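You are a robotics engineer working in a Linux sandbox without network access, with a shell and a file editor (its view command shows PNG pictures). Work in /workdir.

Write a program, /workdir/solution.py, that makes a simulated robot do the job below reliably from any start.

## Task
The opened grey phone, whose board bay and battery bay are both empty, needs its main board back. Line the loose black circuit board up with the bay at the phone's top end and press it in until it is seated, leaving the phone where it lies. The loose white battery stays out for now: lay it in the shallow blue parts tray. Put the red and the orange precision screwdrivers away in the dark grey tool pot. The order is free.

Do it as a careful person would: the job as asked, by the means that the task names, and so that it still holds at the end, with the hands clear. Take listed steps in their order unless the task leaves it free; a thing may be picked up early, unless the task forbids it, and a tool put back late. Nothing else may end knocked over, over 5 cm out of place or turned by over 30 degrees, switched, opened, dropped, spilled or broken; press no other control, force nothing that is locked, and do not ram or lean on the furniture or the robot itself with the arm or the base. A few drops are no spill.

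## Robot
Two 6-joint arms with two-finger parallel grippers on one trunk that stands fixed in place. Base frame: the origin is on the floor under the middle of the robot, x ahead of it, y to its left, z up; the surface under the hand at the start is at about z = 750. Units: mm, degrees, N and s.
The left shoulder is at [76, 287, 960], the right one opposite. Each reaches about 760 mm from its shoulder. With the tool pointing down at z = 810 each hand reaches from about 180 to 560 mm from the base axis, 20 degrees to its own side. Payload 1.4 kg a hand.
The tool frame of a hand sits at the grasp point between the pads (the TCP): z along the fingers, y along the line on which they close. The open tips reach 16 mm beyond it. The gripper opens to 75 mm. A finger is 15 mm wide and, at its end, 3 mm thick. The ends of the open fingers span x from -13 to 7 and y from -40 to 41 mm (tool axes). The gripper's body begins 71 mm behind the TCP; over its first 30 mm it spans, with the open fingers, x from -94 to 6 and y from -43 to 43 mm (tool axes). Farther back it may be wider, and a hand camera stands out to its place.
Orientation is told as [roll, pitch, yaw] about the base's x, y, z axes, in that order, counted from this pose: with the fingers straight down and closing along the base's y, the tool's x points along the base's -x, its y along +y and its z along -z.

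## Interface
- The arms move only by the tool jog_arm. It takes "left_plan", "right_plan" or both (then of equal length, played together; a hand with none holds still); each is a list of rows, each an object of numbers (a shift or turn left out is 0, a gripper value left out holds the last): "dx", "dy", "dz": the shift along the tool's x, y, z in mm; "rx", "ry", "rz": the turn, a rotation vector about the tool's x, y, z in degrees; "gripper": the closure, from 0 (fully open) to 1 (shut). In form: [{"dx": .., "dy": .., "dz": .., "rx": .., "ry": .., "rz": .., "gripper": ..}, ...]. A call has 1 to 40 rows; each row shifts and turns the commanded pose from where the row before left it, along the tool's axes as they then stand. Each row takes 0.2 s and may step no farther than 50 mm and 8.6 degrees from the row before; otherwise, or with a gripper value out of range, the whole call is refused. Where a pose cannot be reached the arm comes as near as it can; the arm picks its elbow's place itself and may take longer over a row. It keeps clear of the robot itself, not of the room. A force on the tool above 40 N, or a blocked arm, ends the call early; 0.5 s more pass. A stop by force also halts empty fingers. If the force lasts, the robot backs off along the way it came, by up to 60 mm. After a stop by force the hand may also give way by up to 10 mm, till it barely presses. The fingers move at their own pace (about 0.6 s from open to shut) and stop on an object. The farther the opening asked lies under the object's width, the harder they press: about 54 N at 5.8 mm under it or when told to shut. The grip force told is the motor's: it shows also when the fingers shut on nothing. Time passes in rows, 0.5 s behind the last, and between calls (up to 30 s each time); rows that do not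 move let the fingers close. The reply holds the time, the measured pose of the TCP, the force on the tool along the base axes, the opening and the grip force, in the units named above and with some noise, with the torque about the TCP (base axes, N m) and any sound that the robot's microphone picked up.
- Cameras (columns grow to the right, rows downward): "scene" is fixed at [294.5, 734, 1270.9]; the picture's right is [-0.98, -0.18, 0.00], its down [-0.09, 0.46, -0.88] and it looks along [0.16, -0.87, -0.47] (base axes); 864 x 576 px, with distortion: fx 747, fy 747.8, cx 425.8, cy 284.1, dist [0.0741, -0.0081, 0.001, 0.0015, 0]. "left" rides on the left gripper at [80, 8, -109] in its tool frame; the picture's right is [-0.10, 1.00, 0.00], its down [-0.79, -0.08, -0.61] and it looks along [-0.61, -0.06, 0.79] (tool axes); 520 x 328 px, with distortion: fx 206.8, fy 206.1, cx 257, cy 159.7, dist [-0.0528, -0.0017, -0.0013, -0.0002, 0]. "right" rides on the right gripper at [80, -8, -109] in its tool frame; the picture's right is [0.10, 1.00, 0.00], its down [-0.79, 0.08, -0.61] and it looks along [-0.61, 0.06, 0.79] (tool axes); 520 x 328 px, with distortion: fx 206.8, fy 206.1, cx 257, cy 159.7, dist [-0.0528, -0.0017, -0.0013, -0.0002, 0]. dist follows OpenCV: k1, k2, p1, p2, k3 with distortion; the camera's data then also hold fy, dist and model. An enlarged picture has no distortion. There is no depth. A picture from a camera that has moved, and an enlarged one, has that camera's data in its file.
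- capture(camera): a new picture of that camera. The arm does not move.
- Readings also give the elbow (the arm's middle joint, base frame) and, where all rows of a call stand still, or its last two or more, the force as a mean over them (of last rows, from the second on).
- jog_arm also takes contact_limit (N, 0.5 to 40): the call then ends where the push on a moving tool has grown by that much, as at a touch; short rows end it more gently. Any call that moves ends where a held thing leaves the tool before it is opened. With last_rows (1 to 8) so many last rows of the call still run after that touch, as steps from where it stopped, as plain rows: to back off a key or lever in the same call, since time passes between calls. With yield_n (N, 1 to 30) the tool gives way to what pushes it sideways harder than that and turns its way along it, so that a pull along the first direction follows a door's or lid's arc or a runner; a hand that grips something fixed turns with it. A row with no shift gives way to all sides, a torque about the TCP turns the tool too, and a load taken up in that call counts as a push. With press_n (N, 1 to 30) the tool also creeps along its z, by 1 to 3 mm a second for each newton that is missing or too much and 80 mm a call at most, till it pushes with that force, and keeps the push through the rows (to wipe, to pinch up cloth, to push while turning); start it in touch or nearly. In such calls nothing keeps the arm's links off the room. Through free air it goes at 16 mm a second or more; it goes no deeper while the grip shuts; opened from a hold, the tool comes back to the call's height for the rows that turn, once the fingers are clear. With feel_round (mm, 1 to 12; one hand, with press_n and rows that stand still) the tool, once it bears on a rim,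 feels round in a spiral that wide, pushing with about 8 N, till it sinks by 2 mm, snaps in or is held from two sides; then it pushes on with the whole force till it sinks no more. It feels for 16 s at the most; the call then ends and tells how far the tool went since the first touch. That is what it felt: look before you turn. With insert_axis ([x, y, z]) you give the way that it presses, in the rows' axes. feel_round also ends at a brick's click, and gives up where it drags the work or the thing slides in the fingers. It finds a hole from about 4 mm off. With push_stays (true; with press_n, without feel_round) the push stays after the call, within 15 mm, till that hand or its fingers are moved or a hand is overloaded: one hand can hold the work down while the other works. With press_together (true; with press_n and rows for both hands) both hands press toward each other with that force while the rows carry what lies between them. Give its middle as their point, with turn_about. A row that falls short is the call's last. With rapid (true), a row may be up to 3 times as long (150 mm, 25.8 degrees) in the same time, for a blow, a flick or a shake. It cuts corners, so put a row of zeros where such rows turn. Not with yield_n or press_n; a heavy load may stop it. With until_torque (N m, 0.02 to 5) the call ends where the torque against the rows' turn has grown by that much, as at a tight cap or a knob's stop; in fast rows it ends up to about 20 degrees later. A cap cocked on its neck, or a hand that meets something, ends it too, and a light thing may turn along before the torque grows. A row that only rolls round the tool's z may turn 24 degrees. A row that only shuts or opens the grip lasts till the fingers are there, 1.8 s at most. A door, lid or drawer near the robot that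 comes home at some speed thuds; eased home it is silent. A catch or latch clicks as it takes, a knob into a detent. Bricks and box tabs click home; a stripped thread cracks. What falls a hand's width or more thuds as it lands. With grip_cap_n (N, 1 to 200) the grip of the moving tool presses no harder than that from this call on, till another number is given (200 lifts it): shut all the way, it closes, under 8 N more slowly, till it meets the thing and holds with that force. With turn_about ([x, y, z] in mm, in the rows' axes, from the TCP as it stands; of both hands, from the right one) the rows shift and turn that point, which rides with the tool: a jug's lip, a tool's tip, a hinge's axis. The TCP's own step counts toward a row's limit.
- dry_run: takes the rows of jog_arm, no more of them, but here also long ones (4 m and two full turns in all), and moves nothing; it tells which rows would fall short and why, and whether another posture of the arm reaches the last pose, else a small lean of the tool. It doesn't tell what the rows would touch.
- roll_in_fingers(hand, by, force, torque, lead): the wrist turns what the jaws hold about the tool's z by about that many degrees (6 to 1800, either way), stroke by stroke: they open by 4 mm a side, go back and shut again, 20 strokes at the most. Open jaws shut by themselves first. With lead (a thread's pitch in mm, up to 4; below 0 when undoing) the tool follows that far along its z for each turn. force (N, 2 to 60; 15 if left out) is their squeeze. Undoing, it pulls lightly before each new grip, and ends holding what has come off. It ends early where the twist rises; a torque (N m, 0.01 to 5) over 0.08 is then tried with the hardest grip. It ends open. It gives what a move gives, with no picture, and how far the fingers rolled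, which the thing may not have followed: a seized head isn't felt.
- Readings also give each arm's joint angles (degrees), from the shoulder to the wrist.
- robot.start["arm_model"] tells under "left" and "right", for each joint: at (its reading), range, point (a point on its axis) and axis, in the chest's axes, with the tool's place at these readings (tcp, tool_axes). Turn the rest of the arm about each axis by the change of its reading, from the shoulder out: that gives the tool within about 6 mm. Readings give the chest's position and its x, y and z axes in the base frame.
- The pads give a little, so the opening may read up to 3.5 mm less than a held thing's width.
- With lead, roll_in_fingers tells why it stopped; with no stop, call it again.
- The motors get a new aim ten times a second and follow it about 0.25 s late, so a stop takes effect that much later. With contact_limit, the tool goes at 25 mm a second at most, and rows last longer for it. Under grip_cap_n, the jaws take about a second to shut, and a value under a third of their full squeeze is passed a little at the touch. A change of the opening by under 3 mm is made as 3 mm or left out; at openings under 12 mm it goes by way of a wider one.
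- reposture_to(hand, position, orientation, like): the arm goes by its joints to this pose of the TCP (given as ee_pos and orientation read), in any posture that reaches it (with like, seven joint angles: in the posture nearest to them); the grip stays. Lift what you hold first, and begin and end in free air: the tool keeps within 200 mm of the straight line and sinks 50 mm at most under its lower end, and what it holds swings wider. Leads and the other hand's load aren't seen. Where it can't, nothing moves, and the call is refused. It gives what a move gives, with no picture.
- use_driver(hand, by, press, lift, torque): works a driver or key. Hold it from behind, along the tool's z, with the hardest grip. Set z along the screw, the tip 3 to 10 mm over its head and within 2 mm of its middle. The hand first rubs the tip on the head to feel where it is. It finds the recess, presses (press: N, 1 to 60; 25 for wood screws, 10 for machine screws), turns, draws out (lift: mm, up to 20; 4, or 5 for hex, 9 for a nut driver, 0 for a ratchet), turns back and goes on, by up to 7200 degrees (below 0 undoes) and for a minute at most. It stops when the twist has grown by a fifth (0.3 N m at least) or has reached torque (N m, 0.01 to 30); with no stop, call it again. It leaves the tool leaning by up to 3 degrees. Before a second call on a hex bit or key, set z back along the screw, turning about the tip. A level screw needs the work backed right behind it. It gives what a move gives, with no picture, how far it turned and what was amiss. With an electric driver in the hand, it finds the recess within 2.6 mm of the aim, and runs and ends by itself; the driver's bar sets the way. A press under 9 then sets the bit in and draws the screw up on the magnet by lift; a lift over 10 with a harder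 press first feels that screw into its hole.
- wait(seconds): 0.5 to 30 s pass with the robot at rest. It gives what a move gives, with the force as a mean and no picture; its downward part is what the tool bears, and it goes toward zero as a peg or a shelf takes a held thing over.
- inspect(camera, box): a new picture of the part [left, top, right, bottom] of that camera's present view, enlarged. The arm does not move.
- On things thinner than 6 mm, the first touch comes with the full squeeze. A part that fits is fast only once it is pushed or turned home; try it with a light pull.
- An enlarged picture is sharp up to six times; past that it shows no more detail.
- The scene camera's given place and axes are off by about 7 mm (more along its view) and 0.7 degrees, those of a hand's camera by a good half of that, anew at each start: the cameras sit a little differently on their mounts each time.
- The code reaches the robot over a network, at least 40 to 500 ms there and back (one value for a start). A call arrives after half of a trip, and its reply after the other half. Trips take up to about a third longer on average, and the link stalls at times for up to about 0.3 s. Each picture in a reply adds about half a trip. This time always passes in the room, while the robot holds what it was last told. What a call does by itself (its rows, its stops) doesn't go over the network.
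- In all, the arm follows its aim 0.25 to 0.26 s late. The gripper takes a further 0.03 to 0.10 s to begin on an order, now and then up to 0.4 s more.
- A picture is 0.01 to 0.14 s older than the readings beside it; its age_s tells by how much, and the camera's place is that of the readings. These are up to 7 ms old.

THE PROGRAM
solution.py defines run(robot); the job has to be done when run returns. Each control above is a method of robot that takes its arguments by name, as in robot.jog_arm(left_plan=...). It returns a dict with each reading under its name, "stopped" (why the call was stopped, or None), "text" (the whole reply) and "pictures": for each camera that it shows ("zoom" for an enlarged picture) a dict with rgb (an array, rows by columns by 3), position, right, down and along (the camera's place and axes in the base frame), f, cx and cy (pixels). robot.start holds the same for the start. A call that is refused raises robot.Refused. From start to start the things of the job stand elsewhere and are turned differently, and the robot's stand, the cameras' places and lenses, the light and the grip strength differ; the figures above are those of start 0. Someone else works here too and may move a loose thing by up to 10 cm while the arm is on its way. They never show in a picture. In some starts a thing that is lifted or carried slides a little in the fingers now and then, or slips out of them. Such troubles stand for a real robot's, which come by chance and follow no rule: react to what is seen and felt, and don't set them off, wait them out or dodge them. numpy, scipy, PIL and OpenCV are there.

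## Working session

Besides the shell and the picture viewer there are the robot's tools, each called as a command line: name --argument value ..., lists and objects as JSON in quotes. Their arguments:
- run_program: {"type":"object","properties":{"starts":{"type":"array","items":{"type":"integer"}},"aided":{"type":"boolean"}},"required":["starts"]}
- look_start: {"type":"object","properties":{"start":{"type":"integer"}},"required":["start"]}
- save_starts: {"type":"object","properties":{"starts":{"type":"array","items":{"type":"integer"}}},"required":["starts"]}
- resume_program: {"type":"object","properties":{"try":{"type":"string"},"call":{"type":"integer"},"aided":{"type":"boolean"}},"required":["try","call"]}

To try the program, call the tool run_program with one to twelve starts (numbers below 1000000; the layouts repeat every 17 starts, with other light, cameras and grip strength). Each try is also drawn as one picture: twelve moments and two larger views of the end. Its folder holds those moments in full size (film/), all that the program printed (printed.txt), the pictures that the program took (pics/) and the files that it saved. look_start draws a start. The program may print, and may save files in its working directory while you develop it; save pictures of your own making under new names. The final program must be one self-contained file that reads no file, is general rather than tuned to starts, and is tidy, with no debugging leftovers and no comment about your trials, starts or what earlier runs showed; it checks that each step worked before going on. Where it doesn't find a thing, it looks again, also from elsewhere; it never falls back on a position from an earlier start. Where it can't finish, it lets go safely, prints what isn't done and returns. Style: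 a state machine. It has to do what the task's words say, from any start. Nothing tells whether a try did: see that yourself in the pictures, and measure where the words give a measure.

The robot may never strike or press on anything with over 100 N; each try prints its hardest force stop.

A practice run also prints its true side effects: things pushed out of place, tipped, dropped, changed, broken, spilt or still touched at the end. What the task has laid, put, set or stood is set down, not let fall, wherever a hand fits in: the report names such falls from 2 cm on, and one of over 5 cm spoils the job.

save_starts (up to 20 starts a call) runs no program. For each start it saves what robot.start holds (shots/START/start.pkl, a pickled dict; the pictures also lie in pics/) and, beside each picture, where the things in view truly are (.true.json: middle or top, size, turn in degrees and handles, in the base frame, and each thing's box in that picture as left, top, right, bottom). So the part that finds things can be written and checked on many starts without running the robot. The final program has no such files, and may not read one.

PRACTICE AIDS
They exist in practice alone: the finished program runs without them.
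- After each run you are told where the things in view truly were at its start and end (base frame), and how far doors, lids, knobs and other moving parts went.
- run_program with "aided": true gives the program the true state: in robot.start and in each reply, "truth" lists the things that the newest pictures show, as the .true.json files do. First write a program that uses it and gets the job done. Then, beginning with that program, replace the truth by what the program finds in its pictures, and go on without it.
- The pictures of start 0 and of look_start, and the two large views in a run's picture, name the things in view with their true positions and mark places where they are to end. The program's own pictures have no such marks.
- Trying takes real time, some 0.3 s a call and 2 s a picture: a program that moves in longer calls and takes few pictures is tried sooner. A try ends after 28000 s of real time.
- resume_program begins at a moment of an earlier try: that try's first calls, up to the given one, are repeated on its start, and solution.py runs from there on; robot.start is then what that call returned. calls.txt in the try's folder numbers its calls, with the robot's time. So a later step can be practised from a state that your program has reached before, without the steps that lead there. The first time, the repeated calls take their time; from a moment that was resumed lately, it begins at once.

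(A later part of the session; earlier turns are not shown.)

```bash
cd /workdir; wc -l dev/src/*.py; cat dev/mk.sh; cat dev/src/10_head.py dev/src/20_parts.py
```

```text
   92 dev/src/10_head.py
  251 dev/src/20_parts.py
  279 dev/src/30_vision.py
  392 dev/src/40_arm.py
  263 dev/src/50_plan.py
  599 dev/src/60_job.py
 1876 total
#!/bin/bash
cd /workdir; python3 - "$@" <<'P'
import glob,sys
s='\n\n\n'.join(open(f).read().strip('\n') for f in sorted(glob.glob('dev/src/*.py')))+'\n'
for f in sys.argv[1:]: s+=open('dev/'+f+'.py').read()
compile(s,'solution.py','exec'); open('solution.py','w').write(s)
P
"""Seat a phone's main board, lay its battery in the tray and put two screwdrivers in the pot.

Things are found by matching simple models of them to the pictures. Every fit of a thing that
lies flat also tells how the arm truly stands, which corrects its readings. Lengths are in mm,
angles in degrees, and poses are 4 x 4 matrices in the base frame unless they are named otherwise.
"""
import copy
import functools
import itertools
from collections import Counter
from dataclasses import dataclass, replace

import cv2
import numpy as np
from numpy.linalg import inv, norm
from scipy.optimize import least_squares
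from scipy.spatial.transform import Rotation

TABLE = 750.0
SIDES = ("left", "right")


class Setback(Exception):
    """A step did not work; the state machine lets go and looks again."""


# ---------------------------------------------------------------- poses

def rigid(shift=(0, 0, 0), turn=(0, 0, 0)):
    """Pose from a shift and a rotation vector."""
    pose = np.eye(4)
    pose[:3, :3] = cv2.Rodrigues(np.radians(np.array(turn, float)))[0]
    pose[:3, 3] = shift
    return pose


def lying(x, y, yaw):
    """Pose of a thing that lies on the table."""
    return rigid((x, y, TABLE), (0, 0, yaw))


def from_axes(position, axes):
    u, _, vt = np.linalg.svd(np.array(axes, float).T)
    pose = rigid(position)
    pose[:3, :3] = u @ vt
    return pose


def pointing(yaw=0.0, lean=0.0, roll=0.0):
    """The tool's turn: fingers down, then leaning away from its camera and rolled sideways."""
    return (rigid(turn=(0, 0, yaw)) @ rigid(turn=(roll, 0, 0)) @ rigid(turn=(0, -lean, 0))
            @ np.diag([-1.0, 1.0, -1.0, 1.0]))


def apply(pose, points):
    return np.asarray(points, float) @ pose[:3, :3].T + pose[:3, 3]


def raised(pose, height):
    return rigid((0, 0, height)) @ pose


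def turn_of(pose):
    return Rotation.from_matrix(pose[:3, :3]).as_rotvec(degrees=True)


def heading(vector):
    return float(np.degrees(np.arctan2(vector[1], vector[0])))


def yaw_of(pose):
    return heading(pose[:2, 0])


def tilt_of(pose):
    return heading((pose[2, 2], norm(pose[:2, 2])))


def propped(pose):
    """Whether a thing at this pose lies on something else than the table."""
    return abs(pose[2, 3] - TABLE) + tilt_of(pose) > 0.1


def gap(a, b):
    """Level distance between two poses."""
    return float(norm(a[:2, 3] - b[:2, 3]))


def line(start, end, spacing):
    return np.linspace(start, end, int(norm(np.subtract(end, start)) / spacing) + 2)


# ---------------------------------------------------------------- what the things look like

MAT = (88, 98, 118)
COLOUR_AXES = np.array([[0.2, 0.2, 0.2], [1.0, -1.0, 0.0], [0.5, 0.5, -1.0]], np.float32)


def tones(rgb):
    """Logarithmic brightness and two colour axes; a colour cast only shifts them."""
    return np.log(np.asarray(rgb, np.float32) + 14) @ COLOUR_AXES.T


@dataclass
class Contour:
    """Points on edges, the edges' directions, the colour step from right to left of each, and how
    far the real edges may lie from them."""
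    points: np.ndarray
    along: np.ndarray
    steps: np.ndarray
    slack: float = 0.35


def colour_step(inside, outside):
    inside, outside = np.asarray(inside, float), np.asarray(outside, float)
    return (inside - outside) @ COLOUR_AXES.T / ((inside + outside).mean(-1, keepdims=True) / 2 + 14)


def outline(x0, x1, y0, y1, radius, spacing):
    """Evenly spaced points, anticlockwise round a rounded rectangle, and their directions."""
    corners = ((x1 - radius, y1 - radius), (x0 + radius, y1 - radius),
               (x0 + radius, y0 + radius), (x1 - radius, y0 + radius))
    arcs = [np.radians(90 * k + np.linspace(0, 90, 7)) for k in range(4)]
    ring = np.vstack([c + radius * np.c_[np.cos(a), np.sin(a)] for c, a in zip(corners, arcs)])
    ring = np.vstack([ring, ring[:1]])
    length = np.r_[0, np.cumsum(norm(np.diff(ring, axis=0), axis=1))]
    count = max(10, int(length[-1] / spacing))

    def at(shift):
        s = ((np.arange(count) + 0.5) * length[-1] / count + shift) % length[-1]
        return np.c_[np.interp(s, length, ring[:, 0]), np.interp(s, length, ring[:, 1])]

    along = at(0.2) - at(-0.2)
    return at(0.0), along / norm(along, axis=1, keepdims=True)


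class Part:
    """A thing as coloured patches (x0, x1, y0, y1, corner radius, height, colour, sharp), seen
    from above and painted in their order. The first patch or `box` gives its outline. `level` is
    the height of what is seen, `top` that of the thing, and `grain` the size of telling detail."""

    FINE, MARGIN, REACH, GROUND = 0.2, 6, 4, MAT
    LIKELY, SURE = 0.12, 0.15
    YAWS, STRETCHES = np.arange(0, 360, 6), (1.0,)

    def __init__(self, name, patches, level, top, grain, spacing=1.5, box=None):
        self.name, self.level, self.top, self.grain = name, level, top, grain
        box = np.array(box or patches[0][:4], float).reshape(2, 2)
        self.middle, self.half = box.mean(1), np.diff(box).ravel() / 2
        self.radius = float(norm(self.half))
        self.size = 2 * (self.half + self.MARGIN)
        self.paint = np.full((*np.round(self.size / self.FINE).astype(int), 3), self.GROUND, np.uint8)
        owner = np.full(self.paint.shape[:2], -1, np.int16)
        for k, patch in enumerate(patches):
            ring = np.round(self.cell(outline(*patch[:5], self.FINE)[0])[:, ::-1]).astype(np.int32)
            cv2.fillPoly(self.paint, [ring], patch[6])
            cv2.fillPoly(owner, [ring], k)
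        points, along, steps = [], [], []
        for k, patch in enumerate(patches):
            ring, way = outline(*patch[:5], spacing)
            inner, outer = (tuple(np.round(self.cell(ring + s * way[:, ::-1] * (-1, 1))).astype(int).T)
                            for s in (0.5, -0.5))
            step = colour_step(self.paint[inner], self.paint[outer])
            keep = (owner[inner] == k) & (owner[outer] < k) & (norm(step, axis=1) > 0.1) & patch[7]
            points.append(np.c_[ring, np.full(len(ring), patch[5])][keep])
            along.append(np.c_[way, np.zeros(len(way))][keep])
            steps.append(step[keep])
        self.contour = Contour(np.vstack(points), np.vstack(along), np.vstack(steps))

    def cell(self, points):
        return (points - self.middle + self.size / 2) / self.FINE - 0.5

    def features(self, rgb, grain):
        """What is compared between the template and a picture, both seen from above."""
        image = tones(rgb)
        image[..., 0] -= 0.6 * cv2.GaussianBlur(image[..., 0], (0, 0), 12 / grain)
        return image

    def template(self, grain):
        rows, columns = np.round(self.size / grain).astype(int)
        small = cv2.resize(self.paint, (columns, rows), interpolation=cv2.INTER_AREA)
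        return self.features(cv2.GaussianBlur(small.astype(np.float32), (0, 0), 0.8), grain)

    def edges(self, eye):
        """The contour as it is seen from this point of the thing's frame."""
        return self.contour

    def centre(self, pose):
        return apply(pose, (*self.middle, self.level))

    def corners(self, margin=0.0, height=0.0):
        return np.array([(*(self.middle + (self.half + margin) * signs), height)
                         for signs in ((-1, -1), (1, -1), (1, 1), (-1, 1))])

    def block(self):
        return np.vstack([self.corners(0.5, 0), self.corners(0.5, min(self.top, 9))])

    def border(self, margin=0.0):
        corners = self.corners(margin)
        return np.vstack([line(a, b, 8) for a, b in zip(corners, np.roll(corners, 1, 0))])

    def distance(self, pose, points):
        """Level distance of points from the thing's outline, 0 inside it."""
        local = apply(inv(pose), points)[:, :2]
        return norm(np.maximum(np.abs(local - self.middle) - self.half, 0), axis=1)


class Tray(Part):
    """Known by its blue alone. On the sides that face the camera its outline is its foot."""

    MARGIN, REACH = 18, 9
    YAWS = np.arange(0, 180, 6)

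    def features(self, rgb, grain):
        return np.clip(-tones(rgb)[..., 1:].sum(-1, keepdims=True) / 0.2 - 1.8, 0, 1)

    def edges(self, eye):
        points = self.contour.points.copy()
        outward = self.contour.along[:, 1::-1] * (1, -1)
        points[((eye - points)[:, :2] * outward).sum(1) > 0, 2] = 0
        return replace(self.contour, points=points, slack=0.9)


class Wall(Part):
    """The space of a tray's wall alone."""

    def distance(self, pose, points):
        inside = (self.half - 5 - np.abs(apply(inv(pose), points)[:, :2])).min(1)
        return np.maximum(super().distance(pose, points), inside)


class Driver(Part):
    """A screwdriver, known by its handle's hue. Its x runs from the cap's end to the tip."""

    SURE = 0.45
    HANDLE = np.array([(8.5, 3.7), (15, 3.2), (22, 2.9), (35, 3.8), (58, 3.8), (67.5, 2.0)])

    def __init__(self, name, colour):
        super().__init__(name, [(8.5, 67, -3.5, 3.5, 1, 4.5, colour, True)],
                         level=4.5, top=11, grain=1.5, box=(0, 102, -5.5, 5.5))
        self.hue = tones(colour)[1:]

    def tint(self, rgb):
        """How much of the handle's colour each pixel has, and whether its hue is the handle's."""
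        colours = tones(rgb)[..., 1:] / (self.hue @ self.hue)
        along, across = colours @ self.hue, colours @ (self.hue[::-1] * (1, -1))
        return along, np.abs(across) < 0.3 * along + 0.05

    def features(self, rgb, grain):
        along, alike = self.tint(rgb)
        ground = cv2.morphologyEx(along, cv2.MORPH_OPEN, np.ones((int(14 / grain),) * 2))
        return np.float32(alike * np.clip((along - np.maximum(ground, 0)) / 0.35 - 0.45, 0, 1))[..., None]


class Round(Part):
    """An upright tube, known by its thin, lighter rim."""

    GROUND, LIKELY = (42, 42, 45), 0.24
    YAWS, STRETCHES = (0,), (0.88, 0.92, 0.96, 1.0, 1.04, 1.08, 1.12)
    WALL = 4.0

    def features(self, rgb, grain):
        light = tones(rgb)[..., 0]
        return np.clip(light - cv2.GaussianBlur(light, (0, 0), 3 / grain), -0.06, 0.06)[..., None]

    def distance(self, pose, points):
        out = norm(np.asarray(points)[:, :2] - pose[:2, 3], axis=1) - self.half[0]
        return np.maximum(np.maximum(out, -out - self.WALL), 0)


class Column(Round):
    """A round space that the hands keep out of."""

    WALL = np.inf


def disc(x, y, radius, height, colour):
    return (x - radius, x + radius, y - radius, y + radius, radius, height, colour, True)


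def plates(height, colour, *boxes):
    return [(*box, 0.2, height, colour, True) for box in boxes]


GOLD, BRASS, COPPER, STEEL = (200, 170, 100), (150, 130, 80), (210, 140, 95), (175, 180, 180)
DARK, FRAME, FLOOR, WHITE, PURPLE = (42, 44, 48), (62, 65, 68), (140, 145, 150), (215, 215, 218), (100, 75, 150)

# The board's and the phone's x run toward the phone's top; the phone's origin is its bay's middle.
BOARD = Part("main board", [
    (-23, 23, -33.4, 33.4, 5, 0.3, (50, 58, 72), True),
    *plates(1.3, STEEL, (-15.9, 2.2, -25.9, -10.9), (-17.4, -4.3, -9.7, 7.4), (-11.9, 1.1, 8.7, 25.7)),
    *plates(2.3, COPPER, (-11.9, 1.6, -24.7, -12.3), (-8, 0.4, 9.6, 22.9)),
    *plates(1.2, STEEL, (-13.8, -4.7, -31.7, -27.1), (-1, 5.3, -30.9, -25.7), (-9.9, -0.8, 26.8, 31.4),
            (13.2, 20.4, -14.8, -8.2), (15.8, 20.5, -24.9, -16.9)),
    *plates(1.8, BRASS, (-21.2, -18.2, -26.3, -18.7), (-21.4, -18.9, -7.9, 5.6), (-20.9, -18.4, 16.8, 26.4),
            (-16, -13.5, 14.3, 22.9), (7.8, 10.4, -25.8, -18.1)),
    (2.6, 5.7, 9.7, 25.2, 0.3, 1.2, STEEL, False),
    (6.7, 18.2, 7.5, 27.6, 2, 3.2, (130, 135, 140), False),
    *[disc(12.8, y, 2.5, 3.3, DARK) for y in (12.75, 22)],
    *[disc(x, y, 1.95, 1, GOLD) for x, y in ((-20.1, -13.05), (-20.1, 12.75), (8.7, -29.85), (5.7, 29.65))],
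], level=1.5, top=4, grain=2.0)

PHONE = Part("phone", [
    (-126.5, 25.7, -36, 36, 9, 5, FRAME, False),
    (-102, 23.6, -33.7, 33.7, 4, 3, FLOOR, False),
    (-100.7, -26.45, -31.15, 29.65, 1, 3, (172, 178, 178), True),
    *plates(3.5, FRAME, (-24.55, -23.2, -33.6, 33.6)),
    *plates(3, (55, 55, 57), (-102, -25, 0.8, 13.75)),
    *plates(5.5, (165, 90, 45), (-25.7, -23.45, 1.25, 13.25)),
    (-14.1, 1.9, -17.75, 8.3, 1, 3, (190, 150, 142), True),
    (7.8, 19.7, 6.3, 28.15, 1, 3, DARK, True),
    (15.25, 22.2, -9.1, 3.65, 1, 3, DARK, True),
    (-123, -105, 5, 33, 2, 4, (45, 90, 65), False),
    (-122, -106, -8.5, 2, 0.3, 5, (190, 120, 65), False),
    (-113, -106, -4, 5, 0.3, 6, WHITE, False),
    *[disc(x, y, 1.78, 3, GOLD) for x, y in
      ((-19.95, -14.65), (-19.95, 12.25), (16.8, -29.55), (8.95, 9.3), (9.85, 30.05))],
], level=3.5, top=6, grain=3.0)

BATTERY = Part("battery", [
    (-31, 31, -36.3, 36.3, 2, 4, WHITE, True),
    (-30.2, -19.3, -36.2, 36.2, 0.5, 4, PURPLE, True),
    (-28, -22, -18, 18, 0.5, 4, (150, 135, 180), False),
    (-11, 23, 10, 18.5, 0.5, 4, (165, 155, 190), False),
    (-14, 26, 26, 32, 0.5, 4, (135, 135, 138), False),
], level=4, top=4, grain=2.5, spacing=2.0)

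RED = Driver("red screwdriver", (140, 22, 26))
ORANGE = Driver("orange screwdriver", (175, 110, 22))
TRAY = Tray("tray", [(-60, 60, -47.2, 47.2, 5, 16, (35, 100, 175), True)], level=12, top=16, grain=4.0, spacing=3.0)
TRAY_WALL = Wall("tray's wall", [(-60, 60, -47.2, 47.2, 5, 16, DARK, True)], level=12, top=16, grain=4.0)
POT = Round("tool pot", [disc(0, 0, 35, 80, (72, 74, 82)), disc(0, 0, 31.5, 80, DARK)],
            level=80, top=80, grain=1.6, spacing=3.0)
BOTTLE = Column("bottle", [disc(0, 0, 55, 0, WHITE)], level=162, top=325, grain=4.0)
POTTED = Column("screwdrivers in the pot", [disc(0, 0, 48, 0, WHITE)], level=80, top=112, grain=4.0)
DRIVERS = (RED, ORANGE)
TRAY_FLOOR, POT_FLOOR, BAY_FLOOR = 2.0, 7.0, 4.5


def room(points, things):
    """How far these points stay from all the things, given as {part: pose}."""
    return min((np.hypot(part.distance(pose, points), np.maximum(points[:, 2] - TABLE - part.top, 0)).min()
                for part, pose in things.items()), default=np.inf)
```

```bash
cd /workdir; cat dev/src/30_vision.py
```

```text
# ---------------------------------------------------------------- pictures

class Picture:
    """A picture with its lens. `pose` is the camera's; `hidden` marks what the hand covers."""

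    def __init__(self, data):
        self.rgb = np.asarray(data["rgb"], np.float32)
        self.focal = np.array([data["f"], data.get("fy", data["f"])], float)
        self.centre = np.array([data["cx"], data["cy"]], float)
        self.dist = np.array(data.get("dist", np.zeros(5)), float)
        self.pose = from_axes(data["position"], [data[k] for k in ("right", "down", "along")])
        self.hidden = np.zeros(self.rgb.shape[:2], np.uint8)
        self.size = np.array(self.hidden.shape[::-1])

    def pixels(self, points):
        """Pixels of points given in the camera's frame."""
        flat = np.clip(points[..., :2] / np.maximum(points[..., 2:], 1.0), -1.8, 1.8)
        x, y, r2 = flat[..., 0], flat[..., 1], (flat ** 2).sum(-1)
        k1, k2, p1, p2, k3 = self.dist
        gain = 1 + r2 * (k1 + r2 * (k2 + r2 * k3))
        bent = np.stack([x * gain + 2 * p1 * x * y + p2 * (r2 + 2 * x * x),
                         y * gain + p1 * (r2 + 2 * y * y) + 2 * p2 * x * y], -1)
        return bent * self.focal + self.centre

    def project(self, points):
        return self.pixels(apply(inv(self.pose), points))

    def shows(self, pixels, border=2):
        inside = ((pixels >= border) & (pixels < self.size - border)).all(-1)
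        cells = np.where(inside[..., None], pixels, 0).astype(int)
        return inside & (self.hidden[cells[..., 1], cells[..., 0]] == 0)

    def box(self, pixels):
        """The part of the view, of the view's own shape, that holds these pixels."""
        half = np.clip((np.ptp(pixels, axis=0) / self.size).max(), 1 / 6, 0.9) * self.size / 2
        middle = np.clip((pixels.min(0) + pixels.max(0)) / 2, half, self.size - half)
        return [int(round(edge)) for edge in np.r_[middle - half, middle + half]]

    def hide(self, points):
        """Marks the hull of points, given in the camera's frame, as covered."""
        hull = cv2.convexHull(np.round(self.pixels(points)).astype(np.int32))
        cv2.fillConvexPoly(self.hidden, hull, 1)

    def covered_by(self, points):
        """A copy in which the hull of these points of the base frame is hidden too."""
        other = copy.copy(self)
        other.hidden = self.hidden.copy()
        if len(points):
            other.hide(apply(inv(self.pose), points))
        return other

    def sample(self, pixels, rgb=None):
        return cv2.remap(self.rgb if rgb is None else rgb, pixels.astype(np.float32), None,
                         cv2.INTER_LINEAR, borderMode=cv2.BORDER_REPLICATE)

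    def plan(self, centre, radius, grain, height):
        """The level plane at this height seen from above (rows along x), and where it shows."""
        ticks = np.arange(-int(radius / grain), int(radius / grain) + 1) * grain
        x, y = np.meshgrid(centre[0] + ticks, centre[1] + ticks, indexing="ij")
        pixels = self.project(np.stack([x, y, np.full_like(x, TABLE + height)], -1))
        detail = grain * self.focal[0] / norm(self.pose[:3, 3] - (*centre, TABLE + height))
        rgb = cv2.GaussianBlur(self.rgb, (0, 0), max(0.5, 0.5 * detail))
        return self.sample(pixels, rgb), self.shows(pixels)

    def on_level(self, pixels, height):
        """Where the rays of these pixels meet a level plane."""
        lens = np.array([[self.focal[0], 0, self.centre[0]], [0, self.focal[1], self.centre[1]], [0, 0, 1]])
        flat = cv2.undistortPoints(np.array(pixels, float).reshape(-1, 1, 2), lens, self.dist)[:, 0]
        rays = np.c_[flat, np.ones(len(flat))] @ self.pose[:3, :3].T
        return self.pose[:3, 3] + rays * (TABLE + height - self.pose[2, 3]) / np.minimum(rays[:, 2:], -0.01)


def peaks(scores, count, spread):
    """The highest places of a score map, at least `spread` cells apart."""
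    scores = scores.copy()
    for _ in range(count):
        row, column = np.unravel_index(np.argmax(scores), scores.shape)
        yield float(scores[row, column]), row, column
        cv2.circle(scores, (int(column), int(row)), int(spread), -1.0, -1)


def match(part, picture, centre, radius, grain, yaws, count=1):
    """The best (score, pose) for a part whose middle lies within `radius` of `centre`. Where
    several are asked for, their middles have to show. Stretches allow for a wrong camera tilt."""
    rgb, shown = picture.plan(centre, radius + part.radius + part.MARGIN + 2, grain, part.level)
    if shown.sum() < 50:
        return []
    rgb[~shown] = np.median(rgb[shown], axis=0)
    plan, model = part.features(rgb, grain), part.template(grain)
    plan[~shown] = model.mean((0, 1))
    model -= model.mean((0, 1))
    size, cells = plan.shape[0], model.shape[0] * model.shape[1]
    middle = (size - 1) / 2
    best, best_yaw = np.full((size, size), -1, np.float32), np.zeros((size, size), np.float32)
    away = (centre - picture.pose[:2, 3])[::-1] / norm(centre - picture.pose[:2, 3])
    for yaw, stretch in itertools.product(yaws, part.STRETCHES):
        shape = rigid(turn=(0, 0, yaw))[:2, :2] @ (stretch * (np.eye(2) + (stretch - 1) * np.outer(away, away)))
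        spin = np.c_[shape, middle * (1 - shape.sum(1))]
        turned = cv2.warpAffine(plan, spin, (size, size), borderMode=cv2.BORDER_REPLICATE)
        product = cv2.matchTemplate(turned, model, cv2.TM_CCORR)
        sums, squares = (cv2.boxFilter(image, -1, model.shape[1::-1], anchor=(0, 0), normalize=False)
                         [:product.shape[0], :product.shape[1]] for image in (turned, turned ** 2))
        spread = np.atleast_3d(squares - sums ** 2 / cells).sum(-1)
        score = 2 * product / (spread + (model ** 2).sum())
        spin[:, 2] -= (np.array(model.shape[1::-1]) - 1) / 2
        score = cv2.warpAffine(score, spin, (size, size), borderValue=-1,
                               flags=cv2.INTER_LINEAR | cv2.WARP_INVERSE_MAP)
        best_yaw[score > best] = yaw
        best = np.maximum(best, score)
    if count > 1:
        best[~shown] = -1
    return [(score, lying(centre[0] + (row - middle) * grain, centre[1] + (column - middle) * grain,
                          best_yaw[row, column]) @ rigid((*-part.middle, 0)))
            for score, row, column in peaks(best, count, part.radius / grain)]


def find_edges(picture, pixels, normals, steps, reach):
    """How far along its normal each edge truly lies, and whether it was found."""
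    ticks = np.arange(-np.ceil(reach) - 2, np.ceil(reach) + 2.1, 0.5)
    line = pixels[:, None] + ticks[:, None] * normals[:, None]
    sideways = normals[:, None, ::-1] * (1, -1)
    rgb = sum(picture.sample(line + k * sideways) for k in (-1.2, 0, 1.2)) / 3
    level = cv2.blur(rgb.mean(-1), (13, 1)) + 14
    rgb = cv2.GaussianBlur(rgb, (7, 1), 1.2)
    size = norm(steps, axis=1, keepdims=True)
    fall = np.einsum("ntc,nc->nt", (rgb[:, :-4] - rgb[:, 4:]) @ COLOUR_AXES.T, steps / size) / level[:, 2:-2]
    ticks, inner = ticks[3:-3], fall[:, 1:-1]
    crest = (inner >= fall[:, :-2]) & (inner >= fall[:, 2:])
    merit = crest * np.minimum(inner, size) * (1 - 0.5 * (ticks / (reach + 1)) ** 2)
    rows, at = np.arange(len(pixels)), merit.argmax(1)
    before, top, after = (fall[rows, at + k] for k in range(3))
    shift = 0.25 * (before - after) / np.minimum(before - 2 * top + after, -1e-6)
    found = crest[rows, at] & (top > np.maximum(0.12 * size[:, 0], 0.025))
    return ticks[at] + np.clip(shift, -0.5, 0.5), found


@dataclass
class Fit:
    values: np.ndarray
    covariance: np.ndarray
    support: float
    shown: float

    def sound(self, least=0.6):
        return self.support > least and self.shown > 0.25


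def fit_contour(picture, contour, place, covariance, reach):
    """Fits the values v of place(v), the thing's pose in the camera's frame, to the picture's
    edges. `covariance` is that of v beforehand. Strong edges are first sought within `reach` mm;
    faint ones join once the fit is close."""
    weight = np.linalg.cholesky(inv(covariance)).T
    values = np.zeros(len(covariance))
    scale = picture.focal[0] / np.median(apply(place(values), contour.points)[:, 2])
    strong = norm(contour.steps, axis=1) > 0.2
    for span in np.geomspace(max(reach * scale, 2.5), 2.0, 7):
        pose = place(values)
        pixels = picture.pixels(apply(pose, contour.points))
        way = picture.pixels(apply(pose, contour.points + 0.3 * contour.along)) - pixels
        normals = way[:, ::-1] * (-1, 1) / np.maximum(norm(way, axis=1, keepdims=True), 1e-9)
        shown = picture.shows(pixels)
        offsets, found = find_edges(picture, pixels, normals, contour.steps, span)
        use = shown & found & (strong | (span < max(1.3 * scale, 3.1)))
        if use.sum() < 12:
            return Fit(values, covariance, 0.0, float(shown.mean()))
        targets = pixels[use] + offsets[use, None] * normals[use]
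        noise = max(0.6, (contour.slack - 0.35) * scale) * np.sqrt(max(use.sum() / 40, 1))

        def misses(v):
            return ((picture.pixels(apply(place(v), contour.points[use])) - targets) * normals[use]).sum(1)

        def residuals(v):
            miss = misses(v)
            return np.r_[miss / np.sqrt(1 + (3 * miss / span) ** 2) / noise, weight @ v]

        result = least_squares(residuals, values, x_scale=np.sqrt(np.diag(covariance)), max_nfev=8)
        values = result.x
    close = np.abs(misses(values)) < max(1.2, contour.slack * scale)
    return Fit(values, inv(result.jac.T @ result.jac), close.sum() / shown.sum(), float(shown.mean()))


def pinpoint(part, picture, guesses, radius, yaws, spread, least):
    """Finds a part that is off the table, near one of the guesses, in all six freedoms; None if it
    isn't there."""
    best = None
    for guess in guesses:
        frame = guess @ inv(lying(0, 0, 0))
        local = copy.copy(picture)
        local.pose = inv(frame) @ picture.pose
        for _, pose in match(part, local, part.middle, radius, 0.6 * part.grain, yaws):
            fit = fit_contour(local, part.contour, lambda v: inv(local.pose) @ pose @ rigid(v[:3], v[3:]),
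                              np.diag(np.square(spread)), 4)
            if fit.sound(least):
                best, least = frame @ pose @ rigid(fit.values[:3], fit.values[3:]), fit.support + 0.04
    return best


def find_propped(part, picture, flat):
    """Finds a part that seems to lie at `flat`, but may lie higher or lean on something."""
    ray, spread = part.centre(flat) - picture.pose[:3, 3], (3, 3, 4, 6, 6, 4)
    props = ((2, 0, 0), (8, 0, 0), (16, 0, 0), (9, 14, 0), (9, -14, 0), (9, 0, 14), (9, 0, -14))
    guesses = [rigid(ray * height / ray[2]) @ flat @ rigid(turn=(*tilt, 0)) for height, *tilt in props]
    pose = pinpoint(part, picture, guesses, 8, (-4, 0, 4), spread, 0.5)
    return pose if pose is None else pinpoint(part, picture, [pose], 4, (0,), spread, 0.5)


def strip(driver, picture, pose):
    """The picture along a screwdriver's axis, equally far past both ends of its handle: the x of
    the rows, the y of the columns, where the handle is, and what shows."""
    x, y = driver.HANDLE[[0, -1], 0].mean() + np.arange(-64, 64.1, 0.5), np.arange(-12, 12.1, 0.5)
    pixels = picture.project(apply(pose, np.stack(np.broadcast_arrays(x[:, None], y, driver.level), -1)))
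    rgb = picture.sample(pixels, cv2.GaussianBlur(picture.rgb, (0, 0), 0.8))
    ground = cv2.blur(np.median(rgb.mean(-1), axis=1)[:, None], (1, 7))
    along, alike = driver.tint(rgb * np.clip(70 / (ground[..., None] + 2), 1, 4))
    shown = picture.shows(pixels)
    along *= alike & shown
    deep, chroma = along > max(0.3, 0.6 * np.percentile(along, 98)), np.ptp(rgb, axis=-1)
    glints = (along > 0.25) & (chroma > 0.8 * np.median(chroma[deep])) if deep.any() else deep
    mask = cv2.morphologyEx(np.uint8(deep | glints), cv2.MORPH_CLOSE, np.ones((5, 7)))
    _, labels = cv2.connectedComponents(cv2.morphologyEx(mask, cv2.MORPH_OPEN, np.ones((17, 1))))
    areas = np.bincount(labels.ravel(), labels.ravel() > 0)
    return x, y, areas[labels] > max(100, 0.4 * areas.max()), shown


def trace(driver, picture, pose):
    """Corrects a screwdriver's pose by its handle's axis and visible ends; None if it isn't there."""
    start, end = driver.HANDLE[[0, -1], 0]
    for _ in range(3):
        x, y, handle, shown = strip(driver, picture, pose)
        widths = handle.sum(1) / 2
        rows = np.flatnonzero(widths >= 2)
        whole = rows[shown[rows][:, np.abs(y) < 5].all(1)]
        if len(whole) < 36:
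            return None
        middles = handle[whole] @ y / (2 * widths[whole])
        slope, offset = np.polyfit(x[whole], middles, 1)
        shifts = [x[row] - place for row, way, place in ((rows[0], -4, start), (rows[-1], 4, end))
                  if 0 <= row + way < len(x) and shown[row + way, np.abs(y) < 3].all()]
        if not shifts:
            return None
        pose = pose @ rigid((0, offset, 0), (0, 0, heading((1, slope)))) @ rigid((np.mean(shifts), 0, 0))
    straight = np.std(middles - slope * x[whole] - offset) < 0.75 and 3 < np.median(widths[whole]) < 12
    unbroken = np.mean(((widths >= 2) | ~shown[:, np.abs(y) < 3].all(1))[rows[0]:rows[-1]]) > 0.75
    return pose if straight and unbroken and -22 < shifts[-1] - shifts[0] < 12 else None


def right_way_round(driver, picture, pose, guess):
    """The pose or its reverse, by the handle's waist and taper; where they don't show, by `guess`."""
    x, y, handle, shown = strip(driver, picture, pose)
    radii, model = handle.sum(1) / 4, np.interp(x, *driver.HANDLE.T)
    known = shown[:, np.abs(y) < 5].all(1) & (np.abs(x - x.mean()) < 27.5)
    uneven = (model - model[::-1]) * known * known[::-1]
    likeness = (radii - radii[::-1]) @ uneven / max(uneven @ uneven, 5) + 0.3 * pose[:3, 0] @ guess[:3, 0]
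    return pose if likeness > 0 else pose @ rigid((2 * x.mean(), 0, 0), (0, 0, 180))


def find_pot(picture, near):
    """The pot's pose in a picture of the fixed camera, up to 12 cm from `near`, or None."""
    spread = np.diag([25.0, 25.0, 4.0])
    for score, pose in match(POT, picture, near[:2, 3], 120, POT.grain, POT.YAWS, 2):
        fit = fit_contour(picture, POT.contour, lambda v: inv(picture.pose) @ pose @ rigid(v), spread, 4)
        if score > POT.LIKELY and fit.sound():
            return pose
    return None


def find_bottle(picture):
    """The bottle's pose, by the green band on its blue label, or None."""
    colours = tones(cv2.GaussianBlur(picture.rgb, (0, 0), 0.7))
    cold = (colours[..., 1] < -0.3) & (picture.hidden == 0)
    near_blue = cv2.dilate(np.uint8(cold & (colours[..., 2] < -0.45)), np.ones((7, 7))) > 0
    _, labels = cv2.connectedComponents(np.uint8(cold & (colours[..., 2] > -0.1)))
    for label, seam in Counter(labels[near_blue & (labels > 0)]).most_common(3):
        band = picture.on_level(np.argwhere(labels == label)[:, ::-1], BOTTLE.level)[:, :2]
        away = np.median(band, axis=0) - picture.pose[:2, 3]
        width = np.ptp(band @ (away[::-1] * (1, -1))) / norm(away)
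        if seam > 15 and 45 < width < 120:
            return lying(*(np.median(band, axis=0) + 36 * away / norm(away)), 0)
    return None
```

```bash
cd /workdir; cat dev/src/40_arm.py
```

```text
# ---------------------------------------------------------------- the arms

TIP = np.array([1.2, 0.0, 16.0])
FINGER = np.array([[-23.6, 0, -8], [-4.5, 0, 16], [6.6, 0, 16], [6.6, 2.7, 16], [8.6, 6.3, -13.4],
                   [9.1, 14.8, -35]])
FINGER_ROOT = np.array([[-94, 0, -58], [-94, 10, -71], [9, 38, -71], [9, 0, -71]])
PALM = np.array(list(itertools.product((-94, 12), (-78, 78), (-71, -101))), float)
WIDEST = 75.0
CHEST_FRONT, PEDESTAL_FRONT, PEDESTAL_TOP = 115.0, 160.0, 855.0
ACROSS_CHEST = 68.0


def fingers(points, width):
    """Both fingers' points at this opening, from those of one finger."""
    return [(points + (0, width / 2, 0)) * (1, side, 1) for side in (1, -1)]


@functools.lru_cache(maxsize=64)
def hand_points(width):
    """Points on the fingers, and points on the hand's body, camera and wrist, in the tool's frame."""
    edges = [*zip(FINGER, FINGER[1:]), (FINGER[0], FINGER_ROOT[0]), (FINGER[2], FINGER_ROOT[3]),
             (FINGER[-1], FINGER_ROOT[2]), ((-4.5, 2.7, 16), (-23.6, 5, -8)), ((-23.6, 5, -8), FINGER_ROOT[1])]
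    finger = np.vstack([line(a, b, 4) for a, b in edges])
    palm = [line(a, b, 14) for a, b in itertools.combinations(PALM, 2)]
    ring = np.array([(np.cos(a), np.sin(a), 0) for a in np.radians(np.arange(0, 360, 30))])
    wrist = [(-44, 0, z) + 40 * ring for z in range(-260, -100, 30)]
    camera = [(86, 0, -120) + 28 * np.roll(ring, k, axis=1) for k in range(3)]
    return np.vstack(fingers(finger, width)), np.vstack(palm + wrist + camera)


def off_trunk(tool):
    """Whether the hand is clear of the robot's own body at this pose."""
    x, _, z = apply(tool, hand_points(0)[1]).T
    return (x > np.where(z < PEDESTAL_TOP, PEDESTAL_FRONT, CHEST_FRONT)).all()


def finger_contour(width):
    points, along = [], []
    for side, line in zip((-1, 1), fingers(FINGER, width)):
        for start, end, count in zip(line, line[1:], (16, 8, 3, 14, 8)):
            points.append(start + np.outer((np.arange(count) + 0.5) / count, end - start))
            along.append(np.tile(side * (end - start) / norm(end - start), (count, 1)))
    points = np.vstack(points)
    return Contour(points, np.vstack(along), np.tile([-0.4, 0, 0], (len(points), 1)))


class Chain:
    """The kinematics of an arm's six moving joints."""

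    def __init__(self, model, chest):
        self.used = [k for k, axis in enumerate(model["axis"]) if any(axis)]
        self.zero, self.range, points, axes = (np.array(model[key], float)[self.used]
                                               for key in ("at", "range", "point", "axis"))
        self.points, self.axes = points + chest, axes / norm(axes, axis=1, keepdims=True)
        self.tool = from_axes(np.add(model["tcp"], chest), model["tool_axes"])
        self.range[0, 1] = min(self.range[0, 1], ACROSS_CHEST)

    def links(self, joints):
        pose, poses = np.eye(4), []
        for point, axis, angle in zip(self.points, self.axes, joints - self.zero):
            step = rigid(turn=axis * angle)
            step[:3, 3] = point - step[:3, :3] @ point
            pose = pose @ step
            poses.append(pose)
        return np.array(poses)

    def forward(self, joints):
        return self.links(joints)[-1] @ self.tool

    def slopes(self, links, point):
        """How a point on the tool shifts, and how the tool turns, with each joint (per radian)."""
        axes = np.einsum("kij,kj->ki", links[:, :3, :3], self.axes)
        points = np.einsum("kij,kj->ki", links[:, :3, :3], self.points) + links[:, :3, 3]
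        return np.c_[np.cross(axes, point - points), axes].T

    def solve(self, pose, joints, margin=0.0):
        """Joint angles near the given ones that reach the pose, or None."""
        weights = np.array([1, 1, 1, 200, 200, 200.0])
        for _ in range(30):
            links = self.links(joints)
            tool = links[-1] @ self.tool
            miss = weights * np.r_[pose[:3, 3] - tool[:3, 3], np.radians(turn_of(pose @ inv(tool)))]
            if norm(miss) < 0.05:
                return joints
            slope = weights[:, None] * self.slopes(links, tool[:3, 3])
            step = np.degrees(np.linalg.solve(slope.T @ slope + 25 * np.eye(6), slope.T @ miss))
            joints = np.clip(joints + step * min(1, 25 / np.abs(step).max()),
                             self.range[:, 0] + margin, self.range[:, 1] - margin)
        return None


def between(start, end, share):
    pose = start @ rigid(turn=share * turn_of(inv(start) @ end))
    pose[:3, 3] += share * (end[:3, 3] - start[:3, 3])
    return pose


def eased(steps):
    """The shares of a way of about so many steps that slows at its end."""
    count = int(steps) + 1
    return np.r_[1:count, count - 0.35, count - 0.1, count] / count


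class Arm:
    """One arm with its camera. It keeps a Kalman estimate of the errors of its readings: joint
    offsets (0:6), the camera's shift and turn on its mount (6:12), the height (12), and a tilt
    and height (13:16) that hold only near the present pose."""

    SPREAD = np.array([0.7, 1, 1, 2.5, 2, 2, 2.5, 2.5, 5, 0.25, 0.25, 0.25, 2, 0.4, 0.4, 1.5])
    FRICTION = np.array([0.2, 0.8, 0.45, 0.3, 0.33, 0.33])
    STIFFNESS = np.array([1400, 1400, 1400, 175, 175, 175.0])

    def __init__(self, robot, side):
        self.robot, self.side = robot, side
        self.chain = Chain(robot.start["arm_model"][side], np.array(robot.start["chest position"]))
        self.errors, self.covariance = np.zeros(16), np.diag(self.SPREAD ** 2)
        self.lag = np.outer((-1, 1), self.FRICTION)
        self.read(robot.start)
        self.command = self.measured_at = self.told
        self.seed, self.shoulder = self.joints, self.chain.points[0]
        self.snapped = self.knows_fingers = self.astray = False
        self.lens = Picture(robot.start["pictures"][side])
        self.mount = inv(self.told) @ self.lens.pose

    def read(self, reply):
        turn = Rotation.from_euler("xyz", reply[f"{self.side}_orientation"], degrees=True)
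        self.told = rigid(reply[f"{self.side}_ee_pos"], turn.as_rotvec(degrees=True)) @ pointing()
        joints = np.array(reply[f"{self.side}_joint angles"], float)[self.chain.used]
        finer = self.chain.solve(self.told, joints)
        self.joints = joints if finer is None else finer
        self.width = reply[f"{self.side}_grip_width"]

    def correction(self, joints, errors):
        """What turns a pose as it is read into the true one, at these joint angles."""
        true = self.chain.forward(joints + errors[:6])
        pivot = rigid(true[:3, 3])
        local = rigid((0, 0, errors[12] + errors[15]), (errors[13], errors[14], 0))
        return pivot @ local @ inv(pivot) @ true @ inv(self.chain.forward(joints))

    def camera(self, errors):
        """The camera's true pose on the tool."""
        return rigid(errors[6:9]) @ self.mount @ rigid(turn=errors[9:12])

    @property
    def pose(self):
        return self.correction(self.joints, self.errors) @ self.told

    def pose_at(self, joints):
        return self.correction(joints, self.errors) @ self.chain.forward(joints)

    def joints_for(self, pose, joints, margin=0.0):
        """The joint readings at which the tool truly has this pose, or None."""
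        for _ in range(2):
            joints = self.chain.solve(inv(self.correction(joints, self.errors)) @ pose, joints, margin)
            if joints is None:
                return None
        return joints

    def outward(self, pose):
        way = (pose[:3, 3] - self.shoulder) * (1, 1, 0)
        return way / norm(way)

    def reaches(self, *poses):
        """Whether the arm gets to all these poses with a little to spare."""
        joints = self.seed
        for pose in poses:
            joints = self.joints_for(rigid(7 * self.outward(pose)) @ pose, joints, 3.0)
            if joints is None:
                return False
        return True

    def play(self, rows, **options):
        for first in range(0, len(rows), 40):
            reply = self.robot.jog_arm(**{f"{self.side}_plan": rows[first:first + 40]}, **options)
            self.read(reply)
            self.snapped |= "snap" in reply["text"]
            if reply["stopped"]:
                self.command, self.astray = self.told, True
                raise Setback(reply["stopped"])
            self.astray |= "out of reach" in reply["text"]

    def restate(self):
        """Sets the commanded pose anew, in free air, where the robot may have altered it."""
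        if not self.astray:
            return
        aim = np.clip(self.joints + self.lag.mean(0), *self.chain.range.T)
        command, like = self.chain.forward(aim), np.zeros(7)
        like[self.chain.used] = aim
        turn = Rotation.from_matrix((command @ pointing())[:3, :3]).as_euler("xyz", degrees=True)
        try:
            self.read(self.robot.reposture_to(hand=self.side, position=command[:3, 3].tolist(),
                                              orientation=turn.tolist(), like=like.tolist()))
            self.command, self.astray = command, False
        except self.robot.Refused as refusal:
            print(f"the {self.side} arm keeps its command: {refusal}")

    def steer(self, commands):
        """Takes the commanded pose through these, a row or a few for each."""
        rows = []
        for goal in commands:
            whole = inv(self.command) @ goal
            count = int(max(norm(whole[:3, 3]) / 48, norm(turn_of(whole)) / 8.4)) + 1
            stops = [between(self.command, goal, k / count) for k in range(count + 1)]
            for before, after in zip(stops, stops[1:]):
                step = inv(before) @ after
                rows.append(dict(zip(("dx", "dy", "dz", "rx", "ry", "rz"),
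                                     map(float, np.r_[step[:3, 3], turn_of(step)]))))
            self.command = goal
        self.play(rows)

    def leading(self, joints, force):
        """The joint commands that make the fingertips push with this force from these angles."""
        links = self.chain.links(joints)
        lever = self.chain.slopes(links, apply(links[-1] @ self.chain.tool, TIP))[:3]
        return joints + force @ lever / self.STIFFNESS

    def follow(self, path, force=(0, 0, 0)):
        """Goes through joint angles. Each joint's command leads by the lag that it showed last, and
        by as much as makes the fingertips push with this force where something holds them back."""
        aims, before, ways = [], self.joints, np.zeros(6)
        for joints in path:
            after = self.leading(joints, force)
            ways = np.where(np.abs(after - before) > 0.04, np.sign(after - before), ways)
            aim = after + self.lag.mean(0) + ways * (self.lag[1] - self.lag[0]) / 2
            aims.append(np.clip(aim, *self.chain.range.T))
            before = after
        self.steer([self.chain.forward(aim) for aim in aims])
        for row, way in enumerate((-1, 1)):
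            seen = np.clip(aims[-1] - self.joints, way * self.FRICTION - 0.7, way * self.FRICTION + 0.7)
            self.lag[row] += 0.6 * (seen - self.lag[row]) * (ways == way) * (not any(force) and not self.astray)

    def relax(self):
        self.follow([self.joints])

    def move(self, goal, pace=10.0):
        """Goes in a straight line to a true pose."""
        path, start = [self.joints], self.pose
        whole = inv(start) @ goal
        for share in eased(max(norm(whole[:3, 3]) / pace, norm(turn_of(whole)) / (pace / 3))):
            path.append(self.joints_for(between(start, goal, share), path[-1]))
            if path[-1] is None:
                raise Setback("a pose is out of reach")
        self.follow(path[1:])

    def travel(self, goal, things, load):
        """Goes to a pose by the joints, as low as keeps the hand and its load clear of the things."""
        self.restate()
        body = np.vstack([*hand_points(self.width), load])
        end = self.joints_for(goal, self.seed)
        if end is None:
            raise Setback("a pose is out of reach")

        def clearance(joints):
            points = apply(self.pose_at(joints), body)
            return min(room(points, things), points[:, 2].min() - TABLE)

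        def lifted(joints, height):
            pose = self.pose_at(joints)
            rise = max(height - pose[2, 3], 0)
            return self.joints_for(rigid(rise * ((0, 0, 1) - 0.35 * self.outward(pose))) @ pose, joints)

        needed = min(18, clearance(self.joints) - 3, clearance(end) - 3)
        lowest = min(self.pose[2, 3], goal[2, 3])
        detours = [[lifted(joints, lowest + rise) for joints in (self.joints, end)] for rise in (0, 25, 55, 100, 160)]
        tucked = [np.r_[min(joints[0], self.seed[0]), self.seed[1:5], joints[5]] for joints in (self.joints, end)]
        for detour in detours + [[first, *tucked, last] for first, last in detours]:
            stops, path = [joints for joints in (self.joints, *detour, end) if joints is not None], []
            for before, after in zip(stops, stops[1:]):
                span = norm(self.chain.forward(before)[:3, 3] - self.chain.forward(after)[:3, 3])
                steps = max(span / 28, np.abs(after - before).max() / 6)
                path += [before + share * (after - before) for share in eased(steps) if steps > 0.02]
            if all(clearance(joints) >= needed for joints in path):
                break
        else:
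            raise Setback("there is no clear way")
        self.follow(path + [end])
        if self.astray:
            self.restate()
            self.move(goal)

    def drag(self, shift, push):
        """Moves the fingertips by a level shift while they push down on what is under them."""
        start, length = self.pose, norm(shift)
        way = np.r_[shift[:2], 0] / length
        for lead in np.arange(3, length + 24, max(2, length / 10)):
            sunk = np.clip(self.pose[2, 3] - start[2, 3], -12, 0)
            joints = self.joints_for(raised(rigid(lead * way), sunk) @ start, self.joints)
            if joints is None or self.astray:
                break
            self.follow([joints], (0, 0, -push))
            if (apply(self.pose, TIP) - apply(start, TIP)) @ way > length:
                break

    def settle(self, pose, level=1.0, height=2.0, turn=1.0, tries=6):
        """Corrects the pose in free air till it is within these bounds; tells whether it is."""
        for attempt in range(tries + 1):
            miss = self.pose[:3, 3] - pose[:3, 3]
            if norm(miss[:2]) < level and abs(miss[2]) < height and norm(turn_of(inv(pose) @ self.pose)) < turn:
                return True
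            joints = self.joints_for(pose, self.joints)
            if attempt == tries or joints is None:
                return False
            self.follow([joints])

    def grip(self, width, force=200.0):
        row = {"gripper": float(np.clip(1 - width / WIDEST, 0, 1))}
        self.play([row, {}], grip_cap_n=force)

    def pinch(self, force):
        """Shuts the fingers till they stand still."""
        for _ in range(4):
            before = self.width
            self.grip(0, force)
            if abs(self.width - before) < 0.4:
                break

    def picture(self, points=None):
        """A new picture: the whole view, or the part that holds these points of the base frame."""
        if points is None:
            return self.develop(Picture(self.robot.capture(camera=self.side)["pictures"][self.side]))
        return self.enlarged(self.lens.pixels(apply(inv(self.pose @ self.camera(self.errors)), points)))

    def enlarged(self, pixels):
        """A new picture of the part of the view that holds these pixels."""
        reply = self.robot.inspect(camera=self.side, box=self.lens.box(pixels))
        return self.develop(Picture(reply["pictures"]["zoom"]))

    def develop(self, picture):
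        """Gives a picture its camera's true pose and marks the hand in it."""
        picture.pose = self.pose @ self.camera(self.errors)
        grown = fingers(np.vstack([FINGER + (1, 1, 1), FINGER - (1, 1, 0), FINGER_ROOT]), self.width)
        for points in (*grown, PALM):
            picture.hide(apply(inv(self.camera(self.errors)), points))
        return picture

    def fade(self):
        """Forgets the local errors as far as the tool has moved since they were measured."""
        step = inv(self.measured_at) @ self.told
        kept = np.exp(-norm(step[:3, 3]) / 150 - norm(turn_of(step)) / 40)
        fading = np.r_[np.ones(13), np.full(3, kept)]
        self.errors, self.measured_at = self.errors * fading, self.told
        self.covariance = self.covariance * np.outer(fading, fading) + np.diag((1 - fading ** 2) * self.SPREAD ** 2)

    def learn_height(self, height):
        """Takes in the tool's true height, known by a touch."""
        self.fade()
        slope = np.array([(self.correction(self.joints, self.errors + step) @ self.told - self.pose)[2, 3]
                          for step in np.eye(16)])
        gain = self.covariance @ slope / (slope @ self.covariance @ slope + 1.0)
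        self.errors = self.errors + gain * (height - self.pose[2, 3])
        self.covariance = self.covariance - np.outer(gain, slope @ self.covariance)

    def learn(self, fit):
        self.errors = self.errors + fit.values[:16]
        self.covariance = fit.covariance[:16, :16]

    def find_fingers(self):
        """Measures how the camera sits on the hand, by the open fingers' outline."""
        contour = finger_contour(self.width)
        frame = np.vstack([contour.points + shift for shift in ((0, 9, 16), (0, -9, 0))])
        picture = self.picture(apply(self.pose, frame))
        picture.hidden[:] = 0
        fit = fit_contour(picture, contour, lambda v: inv(self.camera(self.errors + v)), self.covariance, 7)
        if fit.support > 0.65:
            self.learn(fit)
            self.knows_fingers = True

    def measure(self, part, picture, guess, leeway=(15, 15, 6), least=0.6):
        """Fits a part that lies on the table near `guess`, and with it the arm's errors; None if it
        isn't there."""
        seen = inv(self.pose) @ guess
        self.fade()

        def poses(v):
            tool = self.correction(self.joints, self.errors + v[:16]) @ self.told
            carried = tool @ seen
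            return tool, lying(*carried[:2, 3], yaw_of(carried)) @ rigid((v[16], v[17], 0), (0, 0, v[18]))

        def place(v):
            tool, thing = poses(v)
            return inv(tool @ self.camera(self.errors + v[:16])) @ thing

        spread = np.diag(np.r_[np.zeros(16), leeway] ** 2)
        spread[:16, :16] = self.covariance
        fit = fit_contour(picture, part.edges((inv(guess) @ picture.pose)[:3, 3]), place, spread, part.REACH)
        surprise = fit.values[:16] @ np.linalg.solve(self.covariance, fit.values[:16])
        if not fit.sound(least) or surprise > 50:
            return None
        pose = poses(fit.values)[1]
        self.learn(fit)
        return pose
```

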